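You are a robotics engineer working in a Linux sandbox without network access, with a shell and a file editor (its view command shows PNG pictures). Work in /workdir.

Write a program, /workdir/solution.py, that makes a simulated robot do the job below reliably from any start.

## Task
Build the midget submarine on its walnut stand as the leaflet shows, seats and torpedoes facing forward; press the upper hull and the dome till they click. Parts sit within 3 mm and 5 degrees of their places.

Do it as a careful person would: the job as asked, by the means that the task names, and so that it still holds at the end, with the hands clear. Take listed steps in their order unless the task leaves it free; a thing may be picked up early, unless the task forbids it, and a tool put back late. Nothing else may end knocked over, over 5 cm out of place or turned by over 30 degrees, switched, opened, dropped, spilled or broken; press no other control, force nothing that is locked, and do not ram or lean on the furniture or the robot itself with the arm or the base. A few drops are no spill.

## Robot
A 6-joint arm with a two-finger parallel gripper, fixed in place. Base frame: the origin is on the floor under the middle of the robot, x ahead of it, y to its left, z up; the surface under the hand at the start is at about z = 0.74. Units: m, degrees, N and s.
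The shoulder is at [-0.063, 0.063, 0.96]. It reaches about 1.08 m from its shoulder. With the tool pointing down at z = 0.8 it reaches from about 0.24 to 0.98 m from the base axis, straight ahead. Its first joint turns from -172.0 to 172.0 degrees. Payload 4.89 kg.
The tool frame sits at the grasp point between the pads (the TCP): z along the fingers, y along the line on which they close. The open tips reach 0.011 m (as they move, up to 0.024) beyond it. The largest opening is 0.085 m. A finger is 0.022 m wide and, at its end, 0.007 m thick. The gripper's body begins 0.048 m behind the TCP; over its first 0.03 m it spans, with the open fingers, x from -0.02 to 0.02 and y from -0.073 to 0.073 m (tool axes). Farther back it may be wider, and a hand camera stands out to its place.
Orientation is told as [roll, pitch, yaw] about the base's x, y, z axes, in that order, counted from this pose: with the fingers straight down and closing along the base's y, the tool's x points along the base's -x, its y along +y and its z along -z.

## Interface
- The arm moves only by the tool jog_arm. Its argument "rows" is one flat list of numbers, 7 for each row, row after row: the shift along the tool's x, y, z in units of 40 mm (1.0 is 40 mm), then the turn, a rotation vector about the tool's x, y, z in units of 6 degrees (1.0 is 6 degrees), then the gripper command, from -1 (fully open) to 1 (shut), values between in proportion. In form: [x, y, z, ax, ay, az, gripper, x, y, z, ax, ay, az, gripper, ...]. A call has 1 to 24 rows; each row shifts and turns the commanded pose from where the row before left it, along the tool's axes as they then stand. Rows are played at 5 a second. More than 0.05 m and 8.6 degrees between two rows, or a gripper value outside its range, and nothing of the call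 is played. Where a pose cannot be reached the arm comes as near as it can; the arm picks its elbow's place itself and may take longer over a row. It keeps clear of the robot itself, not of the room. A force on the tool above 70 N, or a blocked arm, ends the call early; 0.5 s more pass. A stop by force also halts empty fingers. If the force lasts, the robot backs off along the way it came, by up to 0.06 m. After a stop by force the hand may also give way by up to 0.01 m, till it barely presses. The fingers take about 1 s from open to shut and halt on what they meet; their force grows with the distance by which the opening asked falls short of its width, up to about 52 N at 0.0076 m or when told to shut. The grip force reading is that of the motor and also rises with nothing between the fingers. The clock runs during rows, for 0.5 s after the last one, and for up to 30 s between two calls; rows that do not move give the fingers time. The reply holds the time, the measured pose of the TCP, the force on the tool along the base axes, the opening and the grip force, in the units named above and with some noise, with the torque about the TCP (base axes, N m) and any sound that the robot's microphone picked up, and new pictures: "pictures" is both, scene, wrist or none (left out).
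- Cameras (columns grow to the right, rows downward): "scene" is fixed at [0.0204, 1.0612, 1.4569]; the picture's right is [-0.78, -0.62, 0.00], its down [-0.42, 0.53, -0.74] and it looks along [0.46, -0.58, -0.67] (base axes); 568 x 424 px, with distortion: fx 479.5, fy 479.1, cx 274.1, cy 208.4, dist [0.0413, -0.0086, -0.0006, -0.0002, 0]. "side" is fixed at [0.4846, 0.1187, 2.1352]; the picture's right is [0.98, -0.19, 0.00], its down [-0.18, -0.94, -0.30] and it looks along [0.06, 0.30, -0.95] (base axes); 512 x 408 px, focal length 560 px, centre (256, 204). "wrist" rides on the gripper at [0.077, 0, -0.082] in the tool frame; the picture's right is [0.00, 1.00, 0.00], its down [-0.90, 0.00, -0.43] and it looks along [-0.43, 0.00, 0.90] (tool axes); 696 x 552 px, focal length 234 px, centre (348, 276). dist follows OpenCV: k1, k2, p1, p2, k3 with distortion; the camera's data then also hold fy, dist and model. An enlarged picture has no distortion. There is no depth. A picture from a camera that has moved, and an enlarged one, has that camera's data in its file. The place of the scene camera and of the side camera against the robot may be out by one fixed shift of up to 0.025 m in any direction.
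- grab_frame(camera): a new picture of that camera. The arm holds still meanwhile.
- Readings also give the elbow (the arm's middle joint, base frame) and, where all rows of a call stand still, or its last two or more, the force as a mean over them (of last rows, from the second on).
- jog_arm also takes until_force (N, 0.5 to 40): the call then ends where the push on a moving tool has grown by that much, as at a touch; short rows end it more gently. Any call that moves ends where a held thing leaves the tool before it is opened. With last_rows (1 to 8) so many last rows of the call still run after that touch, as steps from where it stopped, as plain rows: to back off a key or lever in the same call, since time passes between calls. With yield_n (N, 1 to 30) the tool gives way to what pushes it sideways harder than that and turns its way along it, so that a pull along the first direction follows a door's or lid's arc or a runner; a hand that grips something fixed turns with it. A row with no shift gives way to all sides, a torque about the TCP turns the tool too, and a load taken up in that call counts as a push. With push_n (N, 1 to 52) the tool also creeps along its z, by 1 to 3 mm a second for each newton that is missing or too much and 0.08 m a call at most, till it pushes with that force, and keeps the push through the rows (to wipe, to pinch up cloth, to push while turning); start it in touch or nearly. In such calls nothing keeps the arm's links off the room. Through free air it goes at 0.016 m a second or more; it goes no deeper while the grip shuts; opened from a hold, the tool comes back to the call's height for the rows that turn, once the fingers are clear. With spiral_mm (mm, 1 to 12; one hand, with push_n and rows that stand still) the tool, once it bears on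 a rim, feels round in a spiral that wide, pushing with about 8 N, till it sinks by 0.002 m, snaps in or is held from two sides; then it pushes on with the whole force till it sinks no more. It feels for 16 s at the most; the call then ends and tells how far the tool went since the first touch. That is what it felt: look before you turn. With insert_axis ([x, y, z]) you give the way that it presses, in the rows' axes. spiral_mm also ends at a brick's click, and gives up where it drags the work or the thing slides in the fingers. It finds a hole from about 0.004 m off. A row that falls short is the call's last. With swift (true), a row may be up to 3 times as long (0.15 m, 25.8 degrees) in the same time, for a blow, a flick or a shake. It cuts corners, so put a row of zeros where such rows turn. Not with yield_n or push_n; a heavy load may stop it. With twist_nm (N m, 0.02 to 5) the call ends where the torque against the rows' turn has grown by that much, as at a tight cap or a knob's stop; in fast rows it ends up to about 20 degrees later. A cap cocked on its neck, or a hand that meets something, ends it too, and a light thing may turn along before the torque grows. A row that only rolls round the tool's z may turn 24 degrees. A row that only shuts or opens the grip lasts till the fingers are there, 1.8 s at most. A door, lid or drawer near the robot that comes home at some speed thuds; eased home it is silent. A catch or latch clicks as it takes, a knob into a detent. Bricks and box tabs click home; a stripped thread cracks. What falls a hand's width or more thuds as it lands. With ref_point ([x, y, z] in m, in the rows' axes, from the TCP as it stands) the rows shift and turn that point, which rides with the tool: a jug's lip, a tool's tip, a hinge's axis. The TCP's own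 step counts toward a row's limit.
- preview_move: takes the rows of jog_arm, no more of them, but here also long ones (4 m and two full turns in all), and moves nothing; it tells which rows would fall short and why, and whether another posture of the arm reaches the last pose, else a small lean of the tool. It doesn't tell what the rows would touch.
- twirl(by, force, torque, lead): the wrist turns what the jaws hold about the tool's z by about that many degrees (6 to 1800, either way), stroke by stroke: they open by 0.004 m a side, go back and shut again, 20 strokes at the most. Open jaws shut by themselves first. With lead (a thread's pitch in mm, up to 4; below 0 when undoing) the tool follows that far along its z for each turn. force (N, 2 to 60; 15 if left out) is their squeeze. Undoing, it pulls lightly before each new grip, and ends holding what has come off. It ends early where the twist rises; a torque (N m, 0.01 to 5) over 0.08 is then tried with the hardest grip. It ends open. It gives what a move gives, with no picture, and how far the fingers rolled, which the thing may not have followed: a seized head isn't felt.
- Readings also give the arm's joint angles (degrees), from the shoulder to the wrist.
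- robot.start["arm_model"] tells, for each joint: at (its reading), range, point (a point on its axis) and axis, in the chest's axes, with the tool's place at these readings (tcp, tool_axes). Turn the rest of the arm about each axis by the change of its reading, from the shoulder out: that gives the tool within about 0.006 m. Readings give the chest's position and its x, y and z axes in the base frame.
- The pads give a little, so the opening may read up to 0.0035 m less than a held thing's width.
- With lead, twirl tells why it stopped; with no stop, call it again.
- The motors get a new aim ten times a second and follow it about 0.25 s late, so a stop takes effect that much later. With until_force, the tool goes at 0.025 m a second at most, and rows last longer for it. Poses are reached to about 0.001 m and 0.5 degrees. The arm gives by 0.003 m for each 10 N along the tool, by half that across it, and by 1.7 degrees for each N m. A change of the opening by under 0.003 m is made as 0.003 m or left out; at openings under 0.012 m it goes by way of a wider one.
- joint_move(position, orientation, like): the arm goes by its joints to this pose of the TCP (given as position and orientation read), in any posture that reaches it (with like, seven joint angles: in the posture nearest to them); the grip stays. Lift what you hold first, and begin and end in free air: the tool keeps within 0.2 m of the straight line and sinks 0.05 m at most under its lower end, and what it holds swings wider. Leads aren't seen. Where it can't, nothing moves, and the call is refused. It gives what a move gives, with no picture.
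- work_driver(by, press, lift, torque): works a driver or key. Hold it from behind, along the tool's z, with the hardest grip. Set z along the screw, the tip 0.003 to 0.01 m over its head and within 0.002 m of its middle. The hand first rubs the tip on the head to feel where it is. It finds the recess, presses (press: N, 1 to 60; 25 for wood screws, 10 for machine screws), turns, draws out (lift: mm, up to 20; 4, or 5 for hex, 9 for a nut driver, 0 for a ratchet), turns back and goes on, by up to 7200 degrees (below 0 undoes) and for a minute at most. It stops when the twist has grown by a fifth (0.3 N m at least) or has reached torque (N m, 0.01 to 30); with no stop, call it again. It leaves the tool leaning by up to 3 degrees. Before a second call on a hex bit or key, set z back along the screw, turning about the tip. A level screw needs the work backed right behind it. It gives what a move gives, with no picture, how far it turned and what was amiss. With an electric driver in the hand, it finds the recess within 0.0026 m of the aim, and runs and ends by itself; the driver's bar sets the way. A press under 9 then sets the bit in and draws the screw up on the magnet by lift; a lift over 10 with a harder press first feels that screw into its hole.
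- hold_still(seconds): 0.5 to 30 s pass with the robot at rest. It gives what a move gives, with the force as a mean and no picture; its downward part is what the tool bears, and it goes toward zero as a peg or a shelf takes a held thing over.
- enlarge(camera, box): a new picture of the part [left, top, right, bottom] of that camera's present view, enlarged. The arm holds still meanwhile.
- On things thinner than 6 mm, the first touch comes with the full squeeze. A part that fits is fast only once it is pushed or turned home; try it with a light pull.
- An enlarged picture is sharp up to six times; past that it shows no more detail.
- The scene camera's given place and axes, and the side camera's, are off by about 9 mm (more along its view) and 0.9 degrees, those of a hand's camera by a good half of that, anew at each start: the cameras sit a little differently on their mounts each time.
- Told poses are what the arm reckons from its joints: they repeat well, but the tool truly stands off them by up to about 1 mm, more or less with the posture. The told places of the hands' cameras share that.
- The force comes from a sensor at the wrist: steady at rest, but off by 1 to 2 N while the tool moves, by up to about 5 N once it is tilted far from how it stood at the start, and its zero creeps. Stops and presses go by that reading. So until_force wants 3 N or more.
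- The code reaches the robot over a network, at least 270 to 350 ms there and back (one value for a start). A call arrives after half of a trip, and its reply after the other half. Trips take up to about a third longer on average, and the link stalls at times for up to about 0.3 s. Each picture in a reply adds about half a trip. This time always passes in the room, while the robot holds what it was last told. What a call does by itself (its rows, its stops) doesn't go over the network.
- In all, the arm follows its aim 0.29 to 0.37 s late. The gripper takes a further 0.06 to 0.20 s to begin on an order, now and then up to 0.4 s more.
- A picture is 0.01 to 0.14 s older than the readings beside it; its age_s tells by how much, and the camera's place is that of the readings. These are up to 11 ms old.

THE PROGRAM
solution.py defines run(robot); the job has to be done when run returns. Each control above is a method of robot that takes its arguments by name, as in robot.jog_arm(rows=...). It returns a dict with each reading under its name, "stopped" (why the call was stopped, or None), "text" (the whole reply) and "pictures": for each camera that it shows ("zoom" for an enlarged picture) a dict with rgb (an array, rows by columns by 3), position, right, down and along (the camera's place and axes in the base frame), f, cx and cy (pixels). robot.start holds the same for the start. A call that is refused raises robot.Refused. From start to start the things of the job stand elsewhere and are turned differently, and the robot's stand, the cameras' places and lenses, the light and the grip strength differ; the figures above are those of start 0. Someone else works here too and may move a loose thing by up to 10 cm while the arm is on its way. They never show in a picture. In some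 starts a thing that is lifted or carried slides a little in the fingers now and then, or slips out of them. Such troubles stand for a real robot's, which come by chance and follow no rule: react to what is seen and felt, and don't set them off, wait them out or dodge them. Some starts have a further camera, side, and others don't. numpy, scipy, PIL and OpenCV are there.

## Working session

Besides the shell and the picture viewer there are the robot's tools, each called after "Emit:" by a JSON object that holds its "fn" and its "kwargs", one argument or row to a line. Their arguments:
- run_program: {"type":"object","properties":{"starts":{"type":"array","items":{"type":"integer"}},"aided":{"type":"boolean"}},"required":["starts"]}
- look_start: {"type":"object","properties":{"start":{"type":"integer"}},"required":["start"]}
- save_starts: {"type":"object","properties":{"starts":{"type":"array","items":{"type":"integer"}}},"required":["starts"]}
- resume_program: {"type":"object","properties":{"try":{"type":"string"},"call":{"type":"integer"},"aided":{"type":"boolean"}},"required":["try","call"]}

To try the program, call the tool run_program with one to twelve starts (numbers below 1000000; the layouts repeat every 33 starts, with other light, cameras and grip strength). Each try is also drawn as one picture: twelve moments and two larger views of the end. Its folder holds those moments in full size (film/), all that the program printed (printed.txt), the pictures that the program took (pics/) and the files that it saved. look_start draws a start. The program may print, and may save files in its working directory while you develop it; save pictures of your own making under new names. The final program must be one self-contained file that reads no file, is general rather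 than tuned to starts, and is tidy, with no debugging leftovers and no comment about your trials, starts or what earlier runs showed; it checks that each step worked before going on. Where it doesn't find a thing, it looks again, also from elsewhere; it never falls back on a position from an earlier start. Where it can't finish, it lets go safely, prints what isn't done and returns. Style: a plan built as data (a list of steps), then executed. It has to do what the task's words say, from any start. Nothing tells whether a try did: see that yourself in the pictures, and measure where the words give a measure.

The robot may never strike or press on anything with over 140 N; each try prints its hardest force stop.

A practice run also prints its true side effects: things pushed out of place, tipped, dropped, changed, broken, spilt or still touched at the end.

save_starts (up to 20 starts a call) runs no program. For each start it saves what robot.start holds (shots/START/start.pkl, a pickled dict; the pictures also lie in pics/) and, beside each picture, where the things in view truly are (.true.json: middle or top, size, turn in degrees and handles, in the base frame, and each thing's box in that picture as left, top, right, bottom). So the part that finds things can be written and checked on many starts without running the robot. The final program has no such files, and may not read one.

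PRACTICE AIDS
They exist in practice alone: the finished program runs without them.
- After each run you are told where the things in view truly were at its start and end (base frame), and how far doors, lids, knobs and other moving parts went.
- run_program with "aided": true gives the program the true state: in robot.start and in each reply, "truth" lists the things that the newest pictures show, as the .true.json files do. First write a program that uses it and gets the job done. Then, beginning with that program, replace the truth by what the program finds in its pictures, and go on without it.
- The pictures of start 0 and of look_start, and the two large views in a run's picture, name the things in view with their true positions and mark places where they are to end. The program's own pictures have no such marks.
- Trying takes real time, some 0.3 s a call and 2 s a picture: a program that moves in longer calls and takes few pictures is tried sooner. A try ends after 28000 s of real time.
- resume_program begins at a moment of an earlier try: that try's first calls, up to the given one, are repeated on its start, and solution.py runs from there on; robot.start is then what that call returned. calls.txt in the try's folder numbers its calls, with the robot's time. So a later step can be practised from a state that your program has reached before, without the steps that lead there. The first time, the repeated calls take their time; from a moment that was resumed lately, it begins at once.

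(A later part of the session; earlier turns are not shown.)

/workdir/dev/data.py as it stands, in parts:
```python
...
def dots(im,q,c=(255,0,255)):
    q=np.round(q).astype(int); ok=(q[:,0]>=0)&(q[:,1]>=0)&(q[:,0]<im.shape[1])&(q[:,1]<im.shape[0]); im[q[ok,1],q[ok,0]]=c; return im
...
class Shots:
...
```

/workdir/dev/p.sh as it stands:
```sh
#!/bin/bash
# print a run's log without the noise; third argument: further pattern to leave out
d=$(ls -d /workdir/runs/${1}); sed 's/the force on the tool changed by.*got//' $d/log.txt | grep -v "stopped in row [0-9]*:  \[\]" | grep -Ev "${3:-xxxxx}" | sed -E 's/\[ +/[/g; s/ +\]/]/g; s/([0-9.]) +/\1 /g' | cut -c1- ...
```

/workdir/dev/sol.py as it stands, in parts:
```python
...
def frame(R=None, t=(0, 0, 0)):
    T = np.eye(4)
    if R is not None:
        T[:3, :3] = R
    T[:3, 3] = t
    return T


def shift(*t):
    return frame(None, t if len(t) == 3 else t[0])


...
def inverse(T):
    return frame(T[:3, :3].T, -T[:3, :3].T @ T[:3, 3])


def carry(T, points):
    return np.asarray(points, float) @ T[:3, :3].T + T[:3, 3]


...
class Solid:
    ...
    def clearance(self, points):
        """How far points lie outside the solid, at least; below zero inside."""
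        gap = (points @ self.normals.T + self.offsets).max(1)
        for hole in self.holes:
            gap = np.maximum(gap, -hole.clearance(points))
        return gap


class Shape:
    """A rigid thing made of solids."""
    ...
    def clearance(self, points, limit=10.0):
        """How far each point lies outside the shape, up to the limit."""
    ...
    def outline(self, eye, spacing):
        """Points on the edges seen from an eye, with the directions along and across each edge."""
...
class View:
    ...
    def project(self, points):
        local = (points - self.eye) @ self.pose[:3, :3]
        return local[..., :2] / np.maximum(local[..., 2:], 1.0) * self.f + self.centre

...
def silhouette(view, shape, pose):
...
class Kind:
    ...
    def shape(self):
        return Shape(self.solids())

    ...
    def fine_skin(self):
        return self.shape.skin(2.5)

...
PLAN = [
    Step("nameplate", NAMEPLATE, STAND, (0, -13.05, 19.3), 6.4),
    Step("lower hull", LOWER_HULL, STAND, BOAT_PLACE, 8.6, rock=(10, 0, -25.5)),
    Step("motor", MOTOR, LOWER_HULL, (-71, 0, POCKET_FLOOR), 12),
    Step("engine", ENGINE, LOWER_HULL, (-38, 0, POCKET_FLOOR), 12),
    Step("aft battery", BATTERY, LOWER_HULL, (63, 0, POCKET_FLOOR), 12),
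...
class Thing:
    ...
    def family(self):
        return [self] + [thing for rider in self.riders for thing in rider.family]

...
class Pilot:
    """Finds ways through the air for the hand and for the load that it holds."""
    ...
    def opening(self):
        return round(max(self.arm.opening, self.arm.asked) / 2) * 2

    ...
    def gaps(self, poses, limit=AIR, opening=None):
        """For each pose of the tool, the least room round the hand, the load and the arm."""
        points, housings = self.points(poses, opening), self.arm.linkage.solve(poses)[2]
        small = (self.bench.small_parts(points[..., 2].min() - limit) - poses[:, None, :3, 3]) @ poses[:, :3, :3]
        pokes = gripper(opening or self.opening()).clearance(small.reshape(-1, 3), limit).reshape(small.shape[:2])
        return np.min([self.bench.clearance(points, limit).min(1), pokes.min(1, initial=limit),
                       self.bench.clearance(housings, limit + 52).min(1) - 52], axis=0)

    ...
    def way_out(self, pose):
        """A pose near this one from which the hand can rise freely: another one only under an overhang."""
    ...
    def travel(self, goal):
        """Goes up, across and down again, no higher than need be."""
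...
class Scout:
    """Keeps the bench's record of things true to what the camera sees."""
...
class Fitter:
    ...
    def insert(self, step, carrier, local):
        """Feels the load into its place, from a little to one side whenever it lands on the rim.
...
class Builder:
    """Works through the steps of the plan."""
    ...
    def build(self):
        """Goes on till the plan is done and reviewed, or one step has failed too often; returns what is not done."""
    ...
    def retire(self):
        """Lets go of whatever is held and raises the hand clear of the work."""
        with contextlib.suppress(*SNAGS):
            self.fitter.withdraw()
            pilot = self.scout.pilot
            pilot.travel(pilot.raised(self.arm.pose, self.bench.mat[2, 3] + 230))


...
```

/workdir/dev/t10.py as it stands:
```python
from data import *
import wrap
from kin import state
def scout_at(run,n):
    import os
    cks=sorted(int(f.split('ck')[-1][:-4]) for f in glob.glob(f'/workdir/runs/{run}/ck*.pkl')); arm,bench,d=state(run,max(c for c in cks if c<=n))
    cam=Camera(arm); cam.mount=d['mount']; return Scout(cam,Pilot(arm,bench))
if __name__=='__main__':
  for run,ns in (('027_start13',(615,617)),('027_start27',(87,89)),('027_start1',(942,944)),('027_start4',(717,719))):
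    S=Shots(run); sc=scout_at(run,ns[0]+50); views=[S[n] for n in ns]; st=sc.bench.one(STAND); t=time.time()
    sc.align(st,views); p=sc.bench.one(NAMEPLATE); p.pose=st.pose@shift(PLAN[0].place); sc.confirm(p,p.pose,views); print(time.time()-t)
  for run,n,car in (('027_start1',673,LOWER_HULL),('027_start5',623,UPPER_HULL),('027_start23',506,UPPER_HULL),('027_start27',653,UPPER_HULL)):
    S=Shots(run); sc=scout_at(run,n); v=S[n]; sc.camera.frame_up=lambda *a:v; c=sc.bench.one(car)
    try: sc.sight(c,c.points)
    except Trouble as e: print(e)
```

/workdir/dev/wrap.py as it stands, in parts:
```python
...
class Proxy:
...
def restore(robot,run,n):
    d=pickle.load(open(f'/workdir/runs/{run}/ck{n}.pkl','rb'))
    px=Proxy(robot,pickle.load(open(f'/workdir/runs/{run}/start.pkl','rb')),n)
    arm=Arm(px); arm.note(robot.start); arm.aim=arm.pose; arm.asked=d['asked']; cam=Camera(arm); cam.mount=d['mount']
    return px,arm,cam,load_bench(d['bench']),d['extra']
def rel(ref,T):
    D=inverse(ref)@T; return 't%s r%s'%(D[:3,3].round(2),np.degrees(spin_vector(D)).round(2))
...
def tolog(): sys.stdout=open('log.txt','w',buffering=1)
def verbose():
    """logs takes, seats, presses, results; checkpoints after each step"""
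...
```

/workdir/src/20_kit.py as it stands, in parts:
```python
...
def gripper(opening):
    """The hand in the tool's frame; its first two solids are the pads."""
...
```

```bash
cd /workdir; cat > solution.py <<'EOF'
import sys; sys.path.insert(0,'/workdir/dev')
from wrap import *
RUN,CK,CALL='030_start3319',654,686
def run(robot):
    tolog(); verbose(); sol.TRIES_PER_STEP=8; sol.SNAGS=(Trouble,)
    try:
        if not RUN: return sol.run(Proxy(robot))
        robot,arm,cam,bench,done=restore(robot,RUN,CK); robot.n=CALL; arm.asked=arm.opening; scout=Scout(cam,Pilot(arm,bench)); scout.n_stock=1
        b=Builder(scout); b.surveyed=CK==CALL; b.done={k:bench.things[i] for k,i in (done or {}).items()}; b.clicks_before={k:-1 for k in b.done}
        b.focus=carry(bench.mat,(-80,80,20)); sol.PLAN[:]=sol.PLAN[:11]
        print('left',b.build()); b.retire()
    except Exception: traceback.print_exc(file=sys.stdout)
EOF
cd dev; OMP_NUM_THREADS=1 timeout 300 python kin.py 029_start3302 | cut -c1-300; cat /tmp/o3 | tail -n +43 | sed -E 's/0[0-9]+_start//; s/rows [0-9]+s cpu [0-9]+s//; s/[a-z]+( [a-z]+)?(\*?\()/\2/g; s/ +/ /g' | cut -c1-170 | grep -E "left 1|way|\((1[89]|[2-9][0-9])\.|>-1|!!"; wc -l /tmp/o3
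```

```text
029_start3302 left 0 rows 769s cpu 67s motor(1.9 20>29 w21/31) engine*(5.7 14>14 w35/45) battery*(13.9 45>45 w25/35) battery(4.8 45>45 w25/35) dome*(45.6 39>45 w21/32)
235 nameplate [-0. -0. 1.] m9 [261. -48.] 3326 left 0 *(54.0 45>44 w4/14) (4.4 45>45 w4/14)
62 /tmp/o3
```

Emit:
{"fn": "resume_program", "kwargs": {
  "try": "030_start3319",
  "call": 686
}}

```text
start 3319: the program ran to its end; ended at 2646 s after 435 calls; force stops 0; side effects: sub cells0 on the floor; picture: runs/031_start3319/film.png
truly, at the start (base frame, m): lower hull middle [0.376, 0.494, 0.77], turned -45.0 degrees; blue electric motor middle [0.325, 0.673, 0.764], turned -130.0 degrees; green diesel engine middle [0.408, 0.688, 0.764], turned -162.0 degrees; cream bulkhead middle [0.518, 0.723, 0.766], turned -45.0 degrees; crew seat middle [0.384, 0.735, 0.764], turned 32.0 degrees; red battery bank middle [0.524, 0.785, 0.753], turned -35.0 degrees; cream bulkhead middle [0.468, 0.772, 0.766], turned -45.0 degrees; crew seat middle [0.479, 0.592, 0.764], turned 109.0 degrees; red battery bank middle [0.532, 0.647, 0.762], turned -64.0 degrees; conning tower middle [0.765, 0.37, 0.769], turned 49.0 degrees; silver periscope middle [0.85, 0.284, 0.785], turned -45.0 degrees; black air mast middle [0.878, 0.374, 0.772], turned 68.0 degrees; bow casing middle [0.888, 0.193, 0.756], turned 139.0 degrees; tail fin middle [0.973, 0.255, 0.761], turned -8.0 degrees; ring propeller middle [0.938, 0.301, 0.764], turned 132.0 degrees; red-nosed torpedo middle [0.619, 0.621, 0.765], turned -45.0 degrees
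truly, at the end (base frame, m): lower hull middle [0.445, 0.403, 0.784], turned -132.0 degrees; blue electric motor middle [0.46, 0.494, 0.762], turned 173.0 degrees; green diesel engine middle [0.467, 0.428, 0.764], turned 48.0 degrees; cream bulkhead middle [0.452, 0.411, 0.766], turned -132.0 degrees; crew seat middle [0.424, 0.38, 0.762], turned -132.0 degrees; red battery bank middle [0.085, 0.38, 0.013], turned -8.0 degrees; cream bulkhead middle [0.505, 0.547, 0.761], turned -45.0 degrees; crew seat middle [0.442, 0.4, 0.76], turned -132.0 degrees; red battery bank middle [0.4, 0.353, 0.759], turned -132.0 degrees; conning tower middle [0.765, 0.37, 0.769], turned 49.0 degrees; silver periscope middle [0.85, 0.284, 0.785], turned -45.0 degrees; black air mast middle [0.878, 0.374, 0.772], turned 68.0 degrees; bow casing middle [0.889, 0.193, 0.756], turned 137.0 degrees; tail fin middle [0.977, 0.221, 0.745], turned 4.0 degrees; ring propeller middle [0.938, 0.301, 0.764], turned 132.0 degrees; red-nosed torpedo middle [0.62, 0.621, 0.765], turned -45.0 degrees
```

```bash
cd /workdir; dev/p.sh 031_start3319 210 "^    (square|load|held|SLID)" | head -70
```

```text
    seek bulkhead 0.52 [-140. 17. 12.] tilt 98
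    align whole #728: t[-3.92 -2.24 -0.] r[0. -0. -0.6] sup 0.69 len 642
  stock taken t=1812 cpu=51
    measure lower hull #736: t[-0.23 -1.47 4.87] r[2.89 -3.25 0.57] sup 0.60 len 1804
RIGHTING 2.9
  force [0.1 -0.2 -0.1]
    measure lower hull #750: t[-0.2 0.09 -0.25] r[0.18 -0. -0.14] sup 0.64 len 1734
RIGHTING 3.1
  force [0.7 -0.5 0.1]
    measure lower hull #764: t[-0.5 4.61 -0.73] r[-8.45 -0.52 0.18] sup 0.64 len 1735
RIGHTING -5.4
  force [0.7 -0.2 -0.6]
    measure lower hull #778: t[0.18 -0.3 0.36] r[-0.02 0.19 -0.08] sup 0.64 len 1798
RIGHTING -5.4
  force [0.1 0.3 -0.9]
  RESULT nameplate square t[0.06 0.22 0.1] r[-0. 0. -0.04] 0.88/109
    measure motor #778: t[-0.2 -1.17 -1.38] r[-2.98 0.35 0.75] sup 0.57 len 242
  RESULT motor square t[0.14 -0.05 -0.25] r[0.01 -0.01 0.12] 0.53/252
    measure engine #778: t[-0.35 -0.37 0.31] r[-0.16 0.38 0.05] sup 0.59 len 539
  RESULT engine square t[0. -0.16 0.46] r[-0. 0. -0.03] 0.58/534
    measure battery #778: t[-0.18 -0.16 0.36] r[0.06 -0.73 -0.15] sup 0.63 len 352
  RESULT battery square t[-0.2 -0.15 0.32] r[0. -0.01 0.05] 0.62/352
    measure battery #778: t[-0.51 0.09 0.17] r[0.37 0.03 0.04] sup 0.65 len 334
  RESULT battery square t[-0.31 0.07 0.12] r[-0. 0. -0.02] 0.65/333
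    measure seat #778: t[0.15 0.64 -0.17] r[1.24 -0.32 0.19] sup 0.63 len 181
  RESULT seat square t[0.01 0.17 -0.1] r[-0. 0. -0.01] 0.63/176
    measure seat #778: t[0.47 0.34 -0.43] r[0.11 -1.35 0.26] sup 0.66 len 209
  RESULT seat square t[0.05 0.21 -0.08] r[0.01 -0.01 0.09] 0.64/208
    measure bulkhead #778: t[-0.08 -0.23 -0.15] r[-0.82 0.34 0.67] sup 0.59 len 100
  RESULT bulkhead square t[-0.04 0. 0.04] r[-0. 0. -0.02] 0.57/101
== checkpoint 783 before fore bulkhead t=1957 cpu=87 mem=466
    measure bulkhead #791: t[0. -0. -0.] r[-0. -0. -0.] sup 0.79 len 190
TAKE bulkhead final 0 cost 6.8 w 31.9 open 42/-1 tilt 60>-1 tip [0.5 -11. 15.9] axis [-0. -0. -1.] #791 t=1991
    sight bulkhead #793: t[-0.52 0.77 0.34] r[0.06 0.04 0.01] sup 0.82 len 149
fore bulkhead: the fingers met something on their way
    align whole #839: t[-2.19 -1.02 0.] r[-0. -0. 0.14] sup 0.58 len 623
  stock taken t=2098 cpu=115
    measure lower hull #848: t[2.58 -3.67 -1.11] r[5.57 -0.24 -0.58] sup 0.63 len 1728
PRESS KEEL 72
  press 28.0 0.0:5 0.1:11 0.1:17 0.3:23 0.3:26 0.4:28 0.2:13 0.1:5 -0.2:2
    measure lower hull #870: t[-0.05 0.54 0.08] r[0.02 0.06 0.24] sup 0.62 len 1827
PRESS KEEL 72
  press 28.0 0.1:6 0.2:12 0.3:18 0.3:23 0.4:25 0.4:27 0.2:14 0.1:4 0.1:2
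    measure lower hull #892: t[-0.22 0.42 0.11] r[-0.02 -0.05 0.19] sup 0.63 len 1665
  RESULT nameplate square t[-0.03 0.27 0.03] r[-0. -0. -0.26] 0.87/133
    measure motor #892: t[-0.51 0.75 -1.22] r[3.38 0.2 0.76] sup 0.51 len 252
  RESULT motor square t[-0.09 0.04 -0.28] r[0.01 0. 0.18] 0.48/249
    measure engine #892: t[-0.58 0.19 0.33] r[0.8 0.17 0.09] sup 0.61 len 531
  RESULT engine square t[-0.22 -0.07 0.53] r[-0. 0. -0.02] 0.60/528
    measure battery #892: t[-0.18 0.07 0.39] r[0.55 1.32 -0.29] sup 0.65 len 352
  RESULT battery square t[0.35 -0.13 0.38] r[0. 0. 0.04] 0.63/352
    measure battery #892: t[-0.17 -0.17 0.16] r[0.69 -0.24 0.14] sup 0.65 len 341
  RESULT battery square t[-0.19 -0.19 0.14] r[0.01 0. 0.08] 0.65/341
    measure seat #892: t[1.03 -0.42 -0.18] r[0.05 -1.35 0.58] sup 0.61 len 151
  RESULT seat square t[0.31 -0.22 -0.07] r[-0. 0. -0.] 0.58/152
    measure seat #892: t[0.76 -0.08 -0.46] r[0.22 -1.06 0.19] sup 0.60 len 200
  RESULT seat square t[0.28 -0.08 -0.09] r[-0.01 -0. -0.09] 0.59/200
    measure bulkhead #892: t[-0.37 0.24 -0.42] r[0.91 -0.07 0.68] sup 0.54 len 99
  RESULT bulkhead square t[-0.29 0.04 -0.07] r[0.03 0. 0.36] 0.53/99
== checkpoint 892 before fore bulkhead t=2217 cpu=147 mem=466
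    measure bulkhead #900: t[0. -0. 0.] r[-0. -0.01 -0.] sup 0.79 len 182
TAKE bulkhead final 0 cost 6.7 w 31.9 open 42/-1 tilt 60>-1 tip [0.5 -11. 15.9] axis [-0. -0. -1.] #900 t=2257
    sight bulkhead #903: t[-0.46 0.62 0.48] r[-0.01 -0.01 -0.] sup 0.82 len 149
fore bulkhead: the fingers met something on their way
   #905 jog_arm t=2277.3 {} 2 [492.2 558.3 780.9] [16.8, 58.9, 165.0] F [0.5, -1.6, -1.2] M [0.04, -0.14, 0.19] op 0.0484 0.0 | None ['heard: thud, thud'] 
   #905 ODD ['heard: thud, thud'] ['heard']
fore bulkhead: the stand is not in sight
fore bulkhead: the stand is not in sight
fore bulkhead: the stand is not in sight
fore bulkhead: the stand is not in sight
```

View /workdir/runs/031_start3319/film.png

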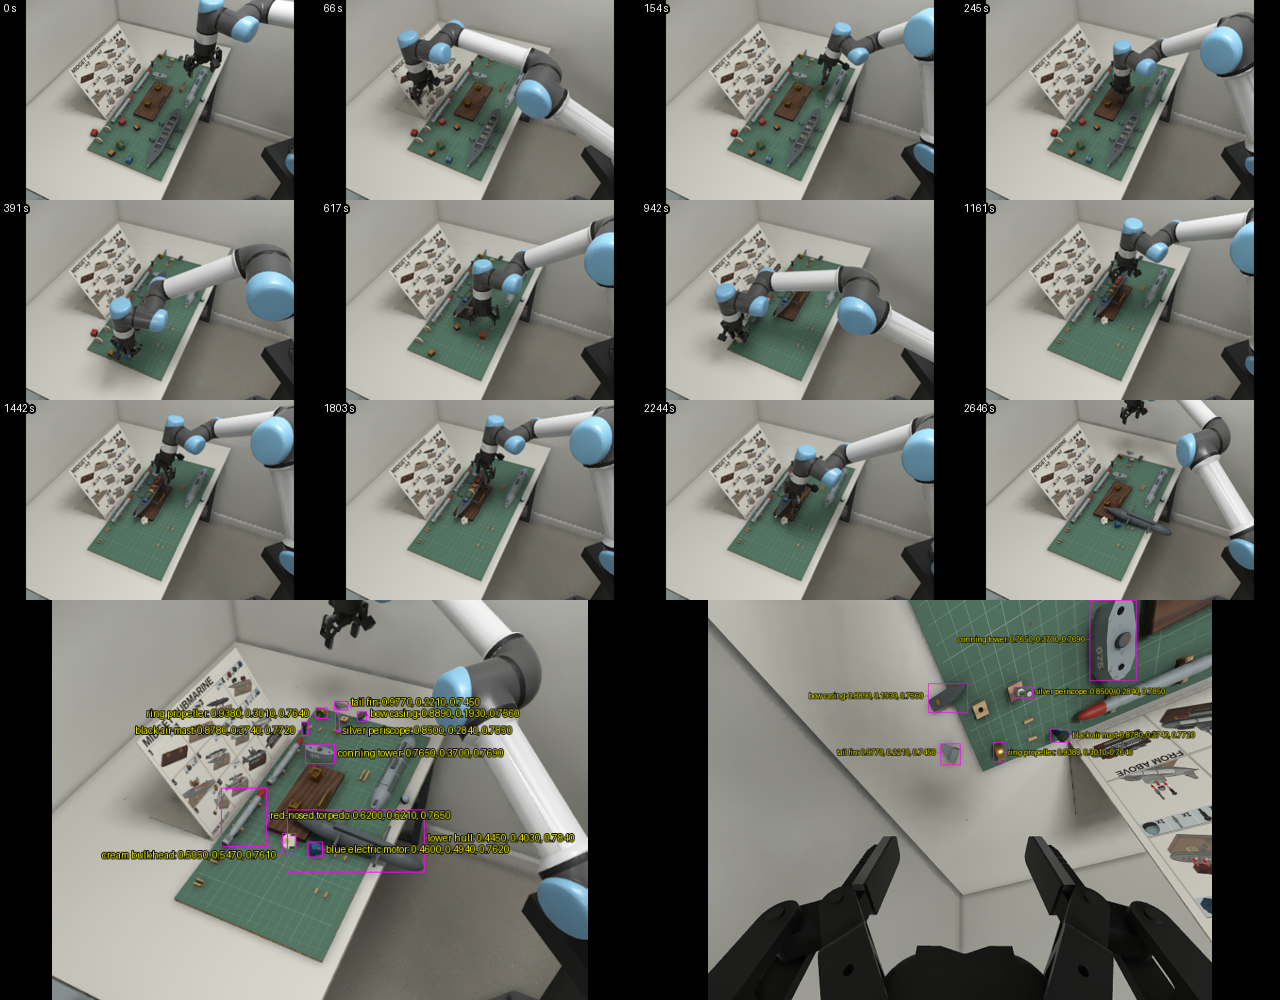

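```bash
cd /workdir/dev; grep -E "^   #(79[3-9]|90[3-9]|76[0-9]|75[0-9]) " ../runs/031_start3319/log.txt | cut -c1-330; sed -n '900,908p' ../runs/031_start3319/calls.txt | cut -c1-260; ls ../runs/031_start3319 ../runs/031_start3319/film | head -50; ls ../runs/031_start3319/pics | head -3; tail -5 ../runs/031_start3319/calls.txt | cut -c1-100; cat /tmp/o3 | tail -n +63 | sed -E 's/0[0-9]+_start//; s/rows [0-9]+s cpu [0-9]+s//; s/[a-z]+( [a-z]+)?(\*?\()/\2/g; s/ +/ /g' | cut -c1-170 | grep -E "left 1|way|>-1|!!|hull"; wc -l /tmp/o3; sed -n '68,90p' data.py
```

```text
   #795 jog_arm t=2009.5 {'until_force': 5.0} 8 [475.1 571.1 794. ] [18.0, 59.5, 165.6] F [-0.1, -1.2, -0.5] M [0.06, -0.17, 0.15] op 0.0424 0.0 | stopped in row 3: the force on the tool changed by as much as was asked; the commanded pose now lies on the row's line, as far along as the tool got [] 
   #904 jog_arm t=2275.6 {'until_force': 5.0} 8 [492.3 558.4 781.2] [16.7, 58.9, 165.0] F [0.2, -1.2, -0.8] M [0.06, -0.14, 0.18] op 0.0429 0.0 | stopped in row 8: the force on the tool changed by as much as was asked; the commanded pose now lies on the row's line, as far along as the tool got [] 
   #905 jog_arm t=2277.3 {} 2 [492.2 558.3 780.9] [16.8, 58.9, 165.0] F [0.5, -1.6, -1.2] M [0.04, -0.14, 0.19] op 0.0484 0.0 | None ['heard: thud, thud'] 
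   #905 ODD ['heard: thud, thud'] ['heard']
900 2257.6 s enlarge
901 2269.8 s jog_arm
902 2272.6 s jog_arm
903 2272.9 s enlarge
904 2275.6 s jog_arm
905 2277.3 s jog_arm
906 2280.0 s jog_arm
907 2286.5 s jog_arm
908 2286.8 s enlarge
../runs/031_start3319:
acc1012.pkl
acc1048.pkl
acc1084.pkl
acc1120.pkl
acc722.pkl
acc833.pkl
acc943.pkl
acc976.pkl
calls.txt
ck783.pkl
ck892.pkl
film
film.png
fits.pkl
log.txt
pics
printed.txt
shots.pkl
solution.py
start.pkl

../runs/031_start3319/film:
00_0s.png
01_66s.png
02_154s.png
03_245s.png
04_391s.png
05_617s.png
06_942s.png
07_1161s.png
08_1442s.png
09_1803s.png
10_2244s.png
11_2646s.png
1001_zoom.json
1001_zoom.png
1002_zoom.json
1117 2629.2 s enlarge
1118 2631.8 s jog_arm
1119 2632.1 s enlarge
1120 2632.7 s enlarge
1121 2646.2 s jog_arm
258 bulkhead [0. 0.16 0.99] m7 [ 34. 122.] aft bulkhead: there is no clear way there
 !! unreachable rows withdraw
aft bulkhead: there is no clear way there
 !! unreachable rows withdraw
aft bulkhead: there is no clear way there
 !! unreachable rows withdraw
aft bulkhead: there is no clear way there
3322 left 1 *(55.2 21>59 w4/14)
333 torpedo [-1. -0. 0.] m4 [219. 18.] port torpedo: there is no clear way there
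port torpedo: there is no clear way there
port torpedo: there is no clear way there
port torpedo: there is no clear way there
port torpedo: there is no clear way there
3306 left 1 (5.0 45>51 w18/28) (5.0 45>51 w18/28) (5.0 45>51 w18/28) (5.0 44>51 w18/28) (5.0 45>51 w18/28)
334 nameplate [ 0. -1. 0.] m78 [-107. 113.] nameplate: there is no way to hold it
nameplate: there is no way to hold it
nameplate: there is no way to hold it
nameplate: there is no way to hold it
nameplate: there is no way to hold it
3326 left 1 
403 tail fin [0.81 0. 0.59] m22 [289. -71.] tail fin: there is no clear way there
420 air mast [-0. 0. 1.] m14 [-96. 127.] air mast: there is no clear way there
air mast: there is no clear way there
air mast: there is no clear way there
air mast: there is no clear way there
3326 left 1 *(61.8 30>59 w9/12)
425 periscope [-0. 0. 1.] m3 [-213. -128.] periscope: there is no clear way there
 !! unreachable rows withdraw
periscope: there is no clear way there
 !! unreachable rows withdraw
periscope: there is no clear way there
 !! unreachable rows withdraw
periscope: there is no clear way there
3302 left 1 *(52.3 59>60 w10/21)
433 torpedo [-1. -0. 0.] m4 [ 66. -81.] port torpedo: there is no clear way there
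439 motor [-0. 0.97 0.25] m14 [ 18. 114.] motor: there is no clear way there
motor: there is no clear way there
motor: there is no clear way there
motor: there is no clear way there
3322 left 1 *(14.1 0>0 w23/33) (9.1 59>44 w21/31) (9.1 59>44 w21/31) (9.5 59>44 w21/31) (10.7 59>44 w21/31)
501 lower hull [ 0. 0. -1.] m19 [-214. -122.] 3324 left 0 (0.2 0>0 w48/58)
502 lower hull [-0. 0.3 0.95] m11 [-117. -152.] 3302 left 0 *(52.9 47>45 w48/58) (4.2 45>44 w48/58)
503 lower hull [ 0. -0.3 0.95] m11 [-58. -96.] 3302 left 0 *(53.0 47>45 w48/58) (4.3 45>44 w48/58)
504 upper hull [-0. -0. -1.] m65 [ 216. -103.] 3324 left 0 (0.9 0>0 w10/20)
505 upper hull [-0. -0.77 0.63] m19 [ 134. -154.] 3311 left 1 *(2.3 0>-1 w44/54) *(2.3 0>-1 w44/54) *(2.3 0>-1 w44/54) *(2.5 0>-1 w44/54) *(2.4 0>-1 w44/54)
506 upper hull [0. 0.77 0.63] m19 [-277. -150.] upper hull: there is no way to hold it
upper hull: there is no way to hold it
upper hull: there is no way to hold it
upper hull: there is no way to hold it
upper hull: there is no way to hold it
3326 left 1 
507 upper hull [0. 0. 1.] m10 [-294. -1.] upper hull: there is no clear way there
upper hull: there is no clear way there
upper hull: there is no clear way there
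upper hull: there is no clear way there
3326 left 1 *(58.1 44>45 w48/58) (5.8 44>45 w10/20) (5.8 44>45 w10/20) (6.0 44>45 w10/20) (7.5 44>45 w10/20)
508 lower hull [ 0. 0. -1.] m19 [ 39. -95.] 3322 left 0 (0.3 0>0 w48/58)
509 lower hull [-0. 0.3 0.95] m11 [-170. -139.] 3324 left 0 *(52.9 47>45 w48/58) (4.8 45>44 w48/58)
510 lower hull [ 0. -0.3 0.95] m11 [-164. -123.] 3302 left 0 *(53.0 47>44 w48/58) (4.3 45>45 w48/58)
511 upper hull [-0. -0. -1.] m65 [-307. -93.] 3311 left 0 (0.6 0>0 w10/20)
512 upper hull [-0. -0.77 0.63] m19 [-200. -78.] upper hull: there is no way to hold it
upper hull: there is no way to hold it
upper hull: there is no way to hold it
upper hull: there is no way to hold it
upper hull: there is no way to hold it
3306 left 1 
513 upper hull [0. 0.77 0.63] m19 [ 323. -150.] upper hull: there is no way to hold it
upper hull: there is no way to hold it
upper hull: there is no way to hold it
upper hull: there is no way to hold it
upper hull: there is no way to hold it
3324 left 1 
514 upper hull [0. 0. 1.] m10 [ -22. -122.] 3324 left 0 *(33.0 59>75 w48/58) (2.9 15>29 w10/20)
515 lower hull [ 0. 0. -1.] m19 [-324. -128.] 3300 left 0 (0.3 0>0 w48/58)
516 lower hull [-0. 0.3 0.95] m11 [-286. -128.] 3302 left 0 *(52.9 47>45 w48/58) (4.2 44>44 w48/58)
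517 lower hull [ 0. -0.3 0.95] m11 [-205. -121.] 3326 left 0 *(52.9 47>45 w48/58) (4.4 45>44 w48/58)
518 upper hull [-0. -0. -1.] m65 [-136. -78.] 3302 left 0 (0.6 0>0 w10/20)
519 upper hull [-0. -0.77 0.63] m19 [-321. 3.] upper hull: there is no way to hold it
upper hull: there is no way to hold it
upper hull: there is no way to hold it
upper hull: there is no way to hold it
upper hull: there is no way to hold it
3326 left 1 
520 upper hull [0. 0.77 0.63] m19 [-328. -21.] upper hull: there is no way to hold it
upper hull: there is no way to hold it
upper hull: there is no way to hold it
upper hull: there is no way to hold it
upper hull: there is no way to hold it
3306 left 1 
521 upper hull [0. 0. 1.] m10 [-285. -50.] 3302 left 0 *(33.8 59>75 w48/58) (2.7 44>0 w10/20)
272 /tmp/o3
        P=carry(T,sh.outline(carry(inverse(T),v.eye),spacing or 4*np.linalg.norm(carry(T,sh.middle)-v.eye)/v.f).points); q=v.project(P)
        for d in ((0,0),(1,0),(0,1),(1,1)): dots(im,q+d,col)
    return im
def rel(ref,T):
    D=inverse(ref)@T; return 't%s r%s'%(D[:3,3].round(2),np.degrees(spin_vector(D)).round(2))
```

```bash
cd /workdir/dev; cat > t25.py <<'EOF'
from t10 import *
from scipy.spatial.transform import Rotation
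run='031_start3319'; S=Shots(run)
def tool(p,o): return frame(Rotation.from_euler('xyz',o,degrees=True).as_matrix()@DOWN,p)
for ck,T,op in ((783,tool([475.1,571.1,794.],[18.0,59.5,165.6]),42),(892,tool([492.3,558.4,781.2],[16.7,58.9,165.0]),43)):
    sc=scout_at(run,ck); h=sc.bench.one(LOWER_HULL); st=sc.bench.one(STAND); print('hull',rel(st.pose@shift(BOAT_PLACE),h.pose),'tool in hull',carry(inverse(h.pose),T[:3,3]),(inverse(h.pose)@T)[:3,:3].T.round(2).tolist())
    for t in (h,st):
        P=carry(inverse(T)@t.pose,t.kind.fine_skin)
        for k,s in enumerate(gripper(op).solids):
            c=Shape([s]).clearance(P,30); i=c.argmin()
            if c[i]<12: print('  ',t.kind.name,k,'%.1f'%c[i],'tool',P[i].round(),'own',t.kind.fine_skin[i].round())
ims=[]
for n,ck in ((793,783),(903,892)):
    v=S[n]; sc=scout_at(run,ck); im=v.rgb.copy()
    for t in sc.bench.one(STAND).family[:3:2]+[sc.bench.one(STAND)]: dots(im,v.project(carry(t.pose,t.kind.shape.outline(carry(inverse(t.pose),v.eye),1.5).points)))
    ims.append(im)
cv2.imwrite('/tmp/a.png',np.hstack(ims)[...,::-1])
EOF
python t25.py
```

```text
hull t[-0.03  3.25  4.34] r[-5.37 -3.94  0.11] tool in hull [-180.37  -29.97  -22.98] [[0.5, 0.18, 0.85], [0.26, -0.97, 0.05], [0.83, 0.19, -0.52]]
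   lower hull 1 11.5 tool [ 22. -26.  -5.] own [-180.   -2.   -3.]
hull t[2.34 0.47 3.93] r[ 0.2  -4.19  0.16] tool in hull [-163.68  -26.91  -32.83] [[0.51, 0.26, 0.82], [0.27, -0.95, 0.13], [0.82, 0.15, -0.56]]
   lower hull 7 5.5 tool [ 23. -24. -26.] own [-180.   -2.   -3.]
   stand 0 10.2 tool [-4. 30. 32.] own [-125.  -11.   15.]
```

View /tmp/a.png

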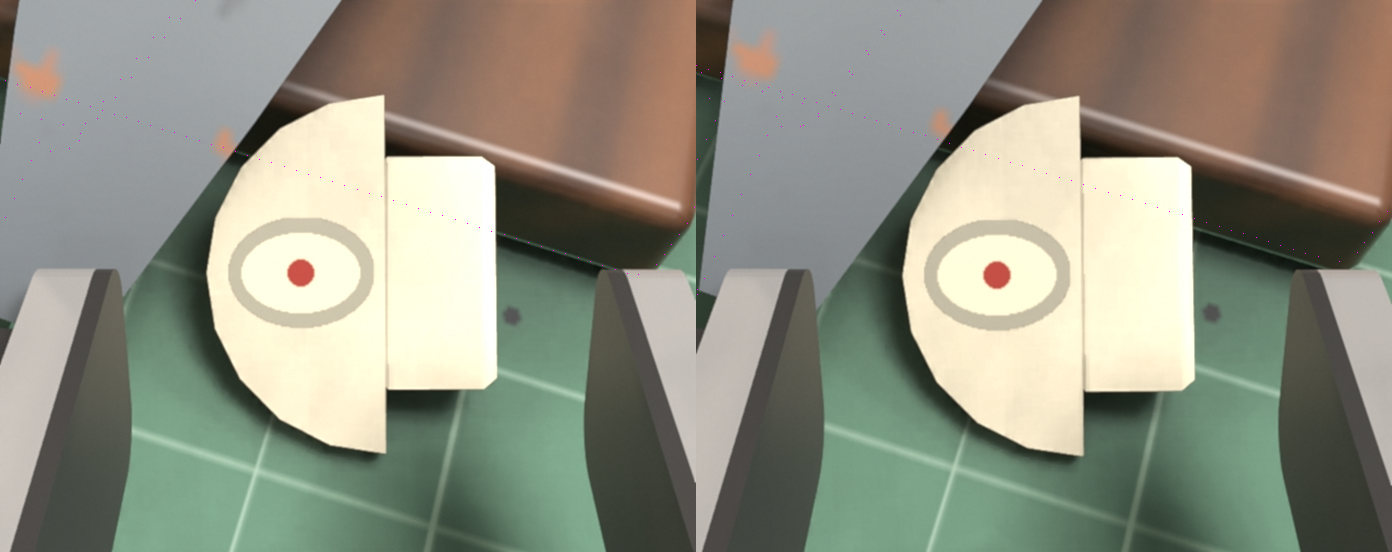

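```bash
cd /workdir/dev; cat > t25.py <<'EOF'
from t10 import *
from kin import KArm
from scipy.spatial.transform import Rotation
run='031_start3319'; S=Shots(run)
for ck,n0,n1 in ((783,791,793),(892,900,903)):
    sc=scout_at(run,ck); h=sc.bench.one(LOWER_HULL); arm=sc.arm; arm.pose=arm.aim=S[n0].tool; arm.opening=85; arm.asked=42; goal=S[n1].tool; rec=[]
    arm.play=lambda poses,*a,**k:(rec.extend(poses),setattr(arm,'pose',poses[-1]))[0]
    start=arm.pose; print('gap at goal',sc.pilot.gaps(goal[None]),'opening',sc.pilot.opening(),'way out',(inverse(goal)@sc.pilot.way_out(goal))[:3,3].round())
    sc.pilot.travel(goal); P=[start]+rec
    for i,T in enumerate(P):
        r=[]
        for op in (42,84):
            c=gripper(op).clearance(carry(inverse(T)@h.pose,h.kind.fine_skin),30); r.append('%.0f@%s'%(c.min(),h.kind.fine_skin[c.argmin()].round()))
        print(i,carry(inverse(h.pose),T[:3,3]).round(),r,sc.pilot.gaps(T[None]).round()) if i>len(P)-9 else 0
EOF
python t25.py; grep -n "" ../runs/031_start3319/calls.txt | sed -n '792,797p'
```

```text
gap at goal [15.03] opening 84 way out [ -0.   0. -20.]
12 [-183.  -43.   34.] ['18@[-175.   -0.   -0.]', '22@[-180.    0.   -0.]'] [22.]
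13 [-188.  -41.   33.] ['16@[-180.   -0.   -0.]', '23@[-180.    0.   -0.]'] [22.]
14 [-194.  -39.   32.] ['16@[-180.   -0.   -0.]', '26@[-180.    0.   -0.]'] [22.]
15 [-194.  -39.   32.] ['16@[-180.   -0.   -0.]', '26@[-180.    0.   -0.]'] [22.]
16 [-197.  -35.  -11.] ['11@[-180.   -2.   -3.]', '17@[-180.    2.   -3.]'] [22.]
17 [-197.  -35.  -11.] ['11@[-180.   -2.   -3.]', '17@[-180.    2.   -3.]'] [22.]
18 [-181.  -31.  -22.] ['11@[-180.   -2.   -3.]', '16@[-180.    2.   -3.]'] [15.]
19 [-181.  -31.  -22.] ['11@[-180.   -2.   -3.]', '16@[-180.    2.   -3.]'] [15.]
gap at goal [17.06] opening 84 way out [0. 0. 0.]
26 [-178.  -29.   60.] ['30@[-180.   -2.   -3.]', '30@[-180.   -2.   -3.]'] [22.]
27 [-178.  -30.   60.] ['30@[-180.   -2.   -3.]', '30@[-180.   -2.   -3.]'] [22.]
28 [-178.  -30.   60.] ['30@[-180.   -2.   -3.]', '30@[-180.   -2.   -3.]'] [22.]
29 [-178.  -31.   60.] ['30@[-180.   -2.   -3.]', '30@[-180.   -2.   -3.]'] [22.]
30 [-178.  -31.   60.] ['30@[-180.   -2.   -3.]', '30@[-180.   -2.   -3.]'] [22.]
31 [-181.  -31.   21.] ['1@[-175.   -2.   -3.]', '11@[-180.    2.   -3.]'] [11.]
32 [-184.  -31.  -18.] ['11@[-180.   -2.   -3.]', '18@[-180.    2.   -3.]'] [17.]
33 [-184.  -31.  -18.] ['11@[-180.   -2.   -3.]', '18@[-180.    2.   -3.]'] [17.]
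792:792 2005.7 s jog_arm
793:793 2006.0 s enlarge
794:794 2008.0 s jog_arm
795:795 2009.5 s jog_arm
796:796 2013.0 s jog_arm
797:797 2017.5 s jog_arm
```

```bash
cd /workdir/dev; cat > t25.py <<'EOF'
from t10 import *
run='031_start3319'; S=Shots(run); ims=[]
for n,ck in ((791,783),(793,783),(798,783),(900,892),(903,892),(908,892)):
    n=min(S.meta,key=lambda k:abs(k-n)); v=S[n]; sc=scout_at(run,ck); im=v.rgb.copy(); h=sc.bench.one(LOWER_HULL)
    m=silhouette(v,h.kind.shape,h.pose); cs,_=cv2.findContours(m,cv2.RETR_LIST,cv2.CHAIN_APPROX_NONE); cv2.drawContours(im,cs,-1,(255,0,255),2); cv2.putText(im,str(n),(10,40),0,1.3,(255,255,0),3)
    ims.append(cv2.resize(im,None,fx=.6,fy=.6,interpolation=cv2.INTER_AREA))
cv2.imwrite('/tmp/a.png',np.vstack([np.hstack(ims[:3]),np.hstack(ims[3:])])[...,::-1])
EOF
python t25.py
```

```text
(no output)
```

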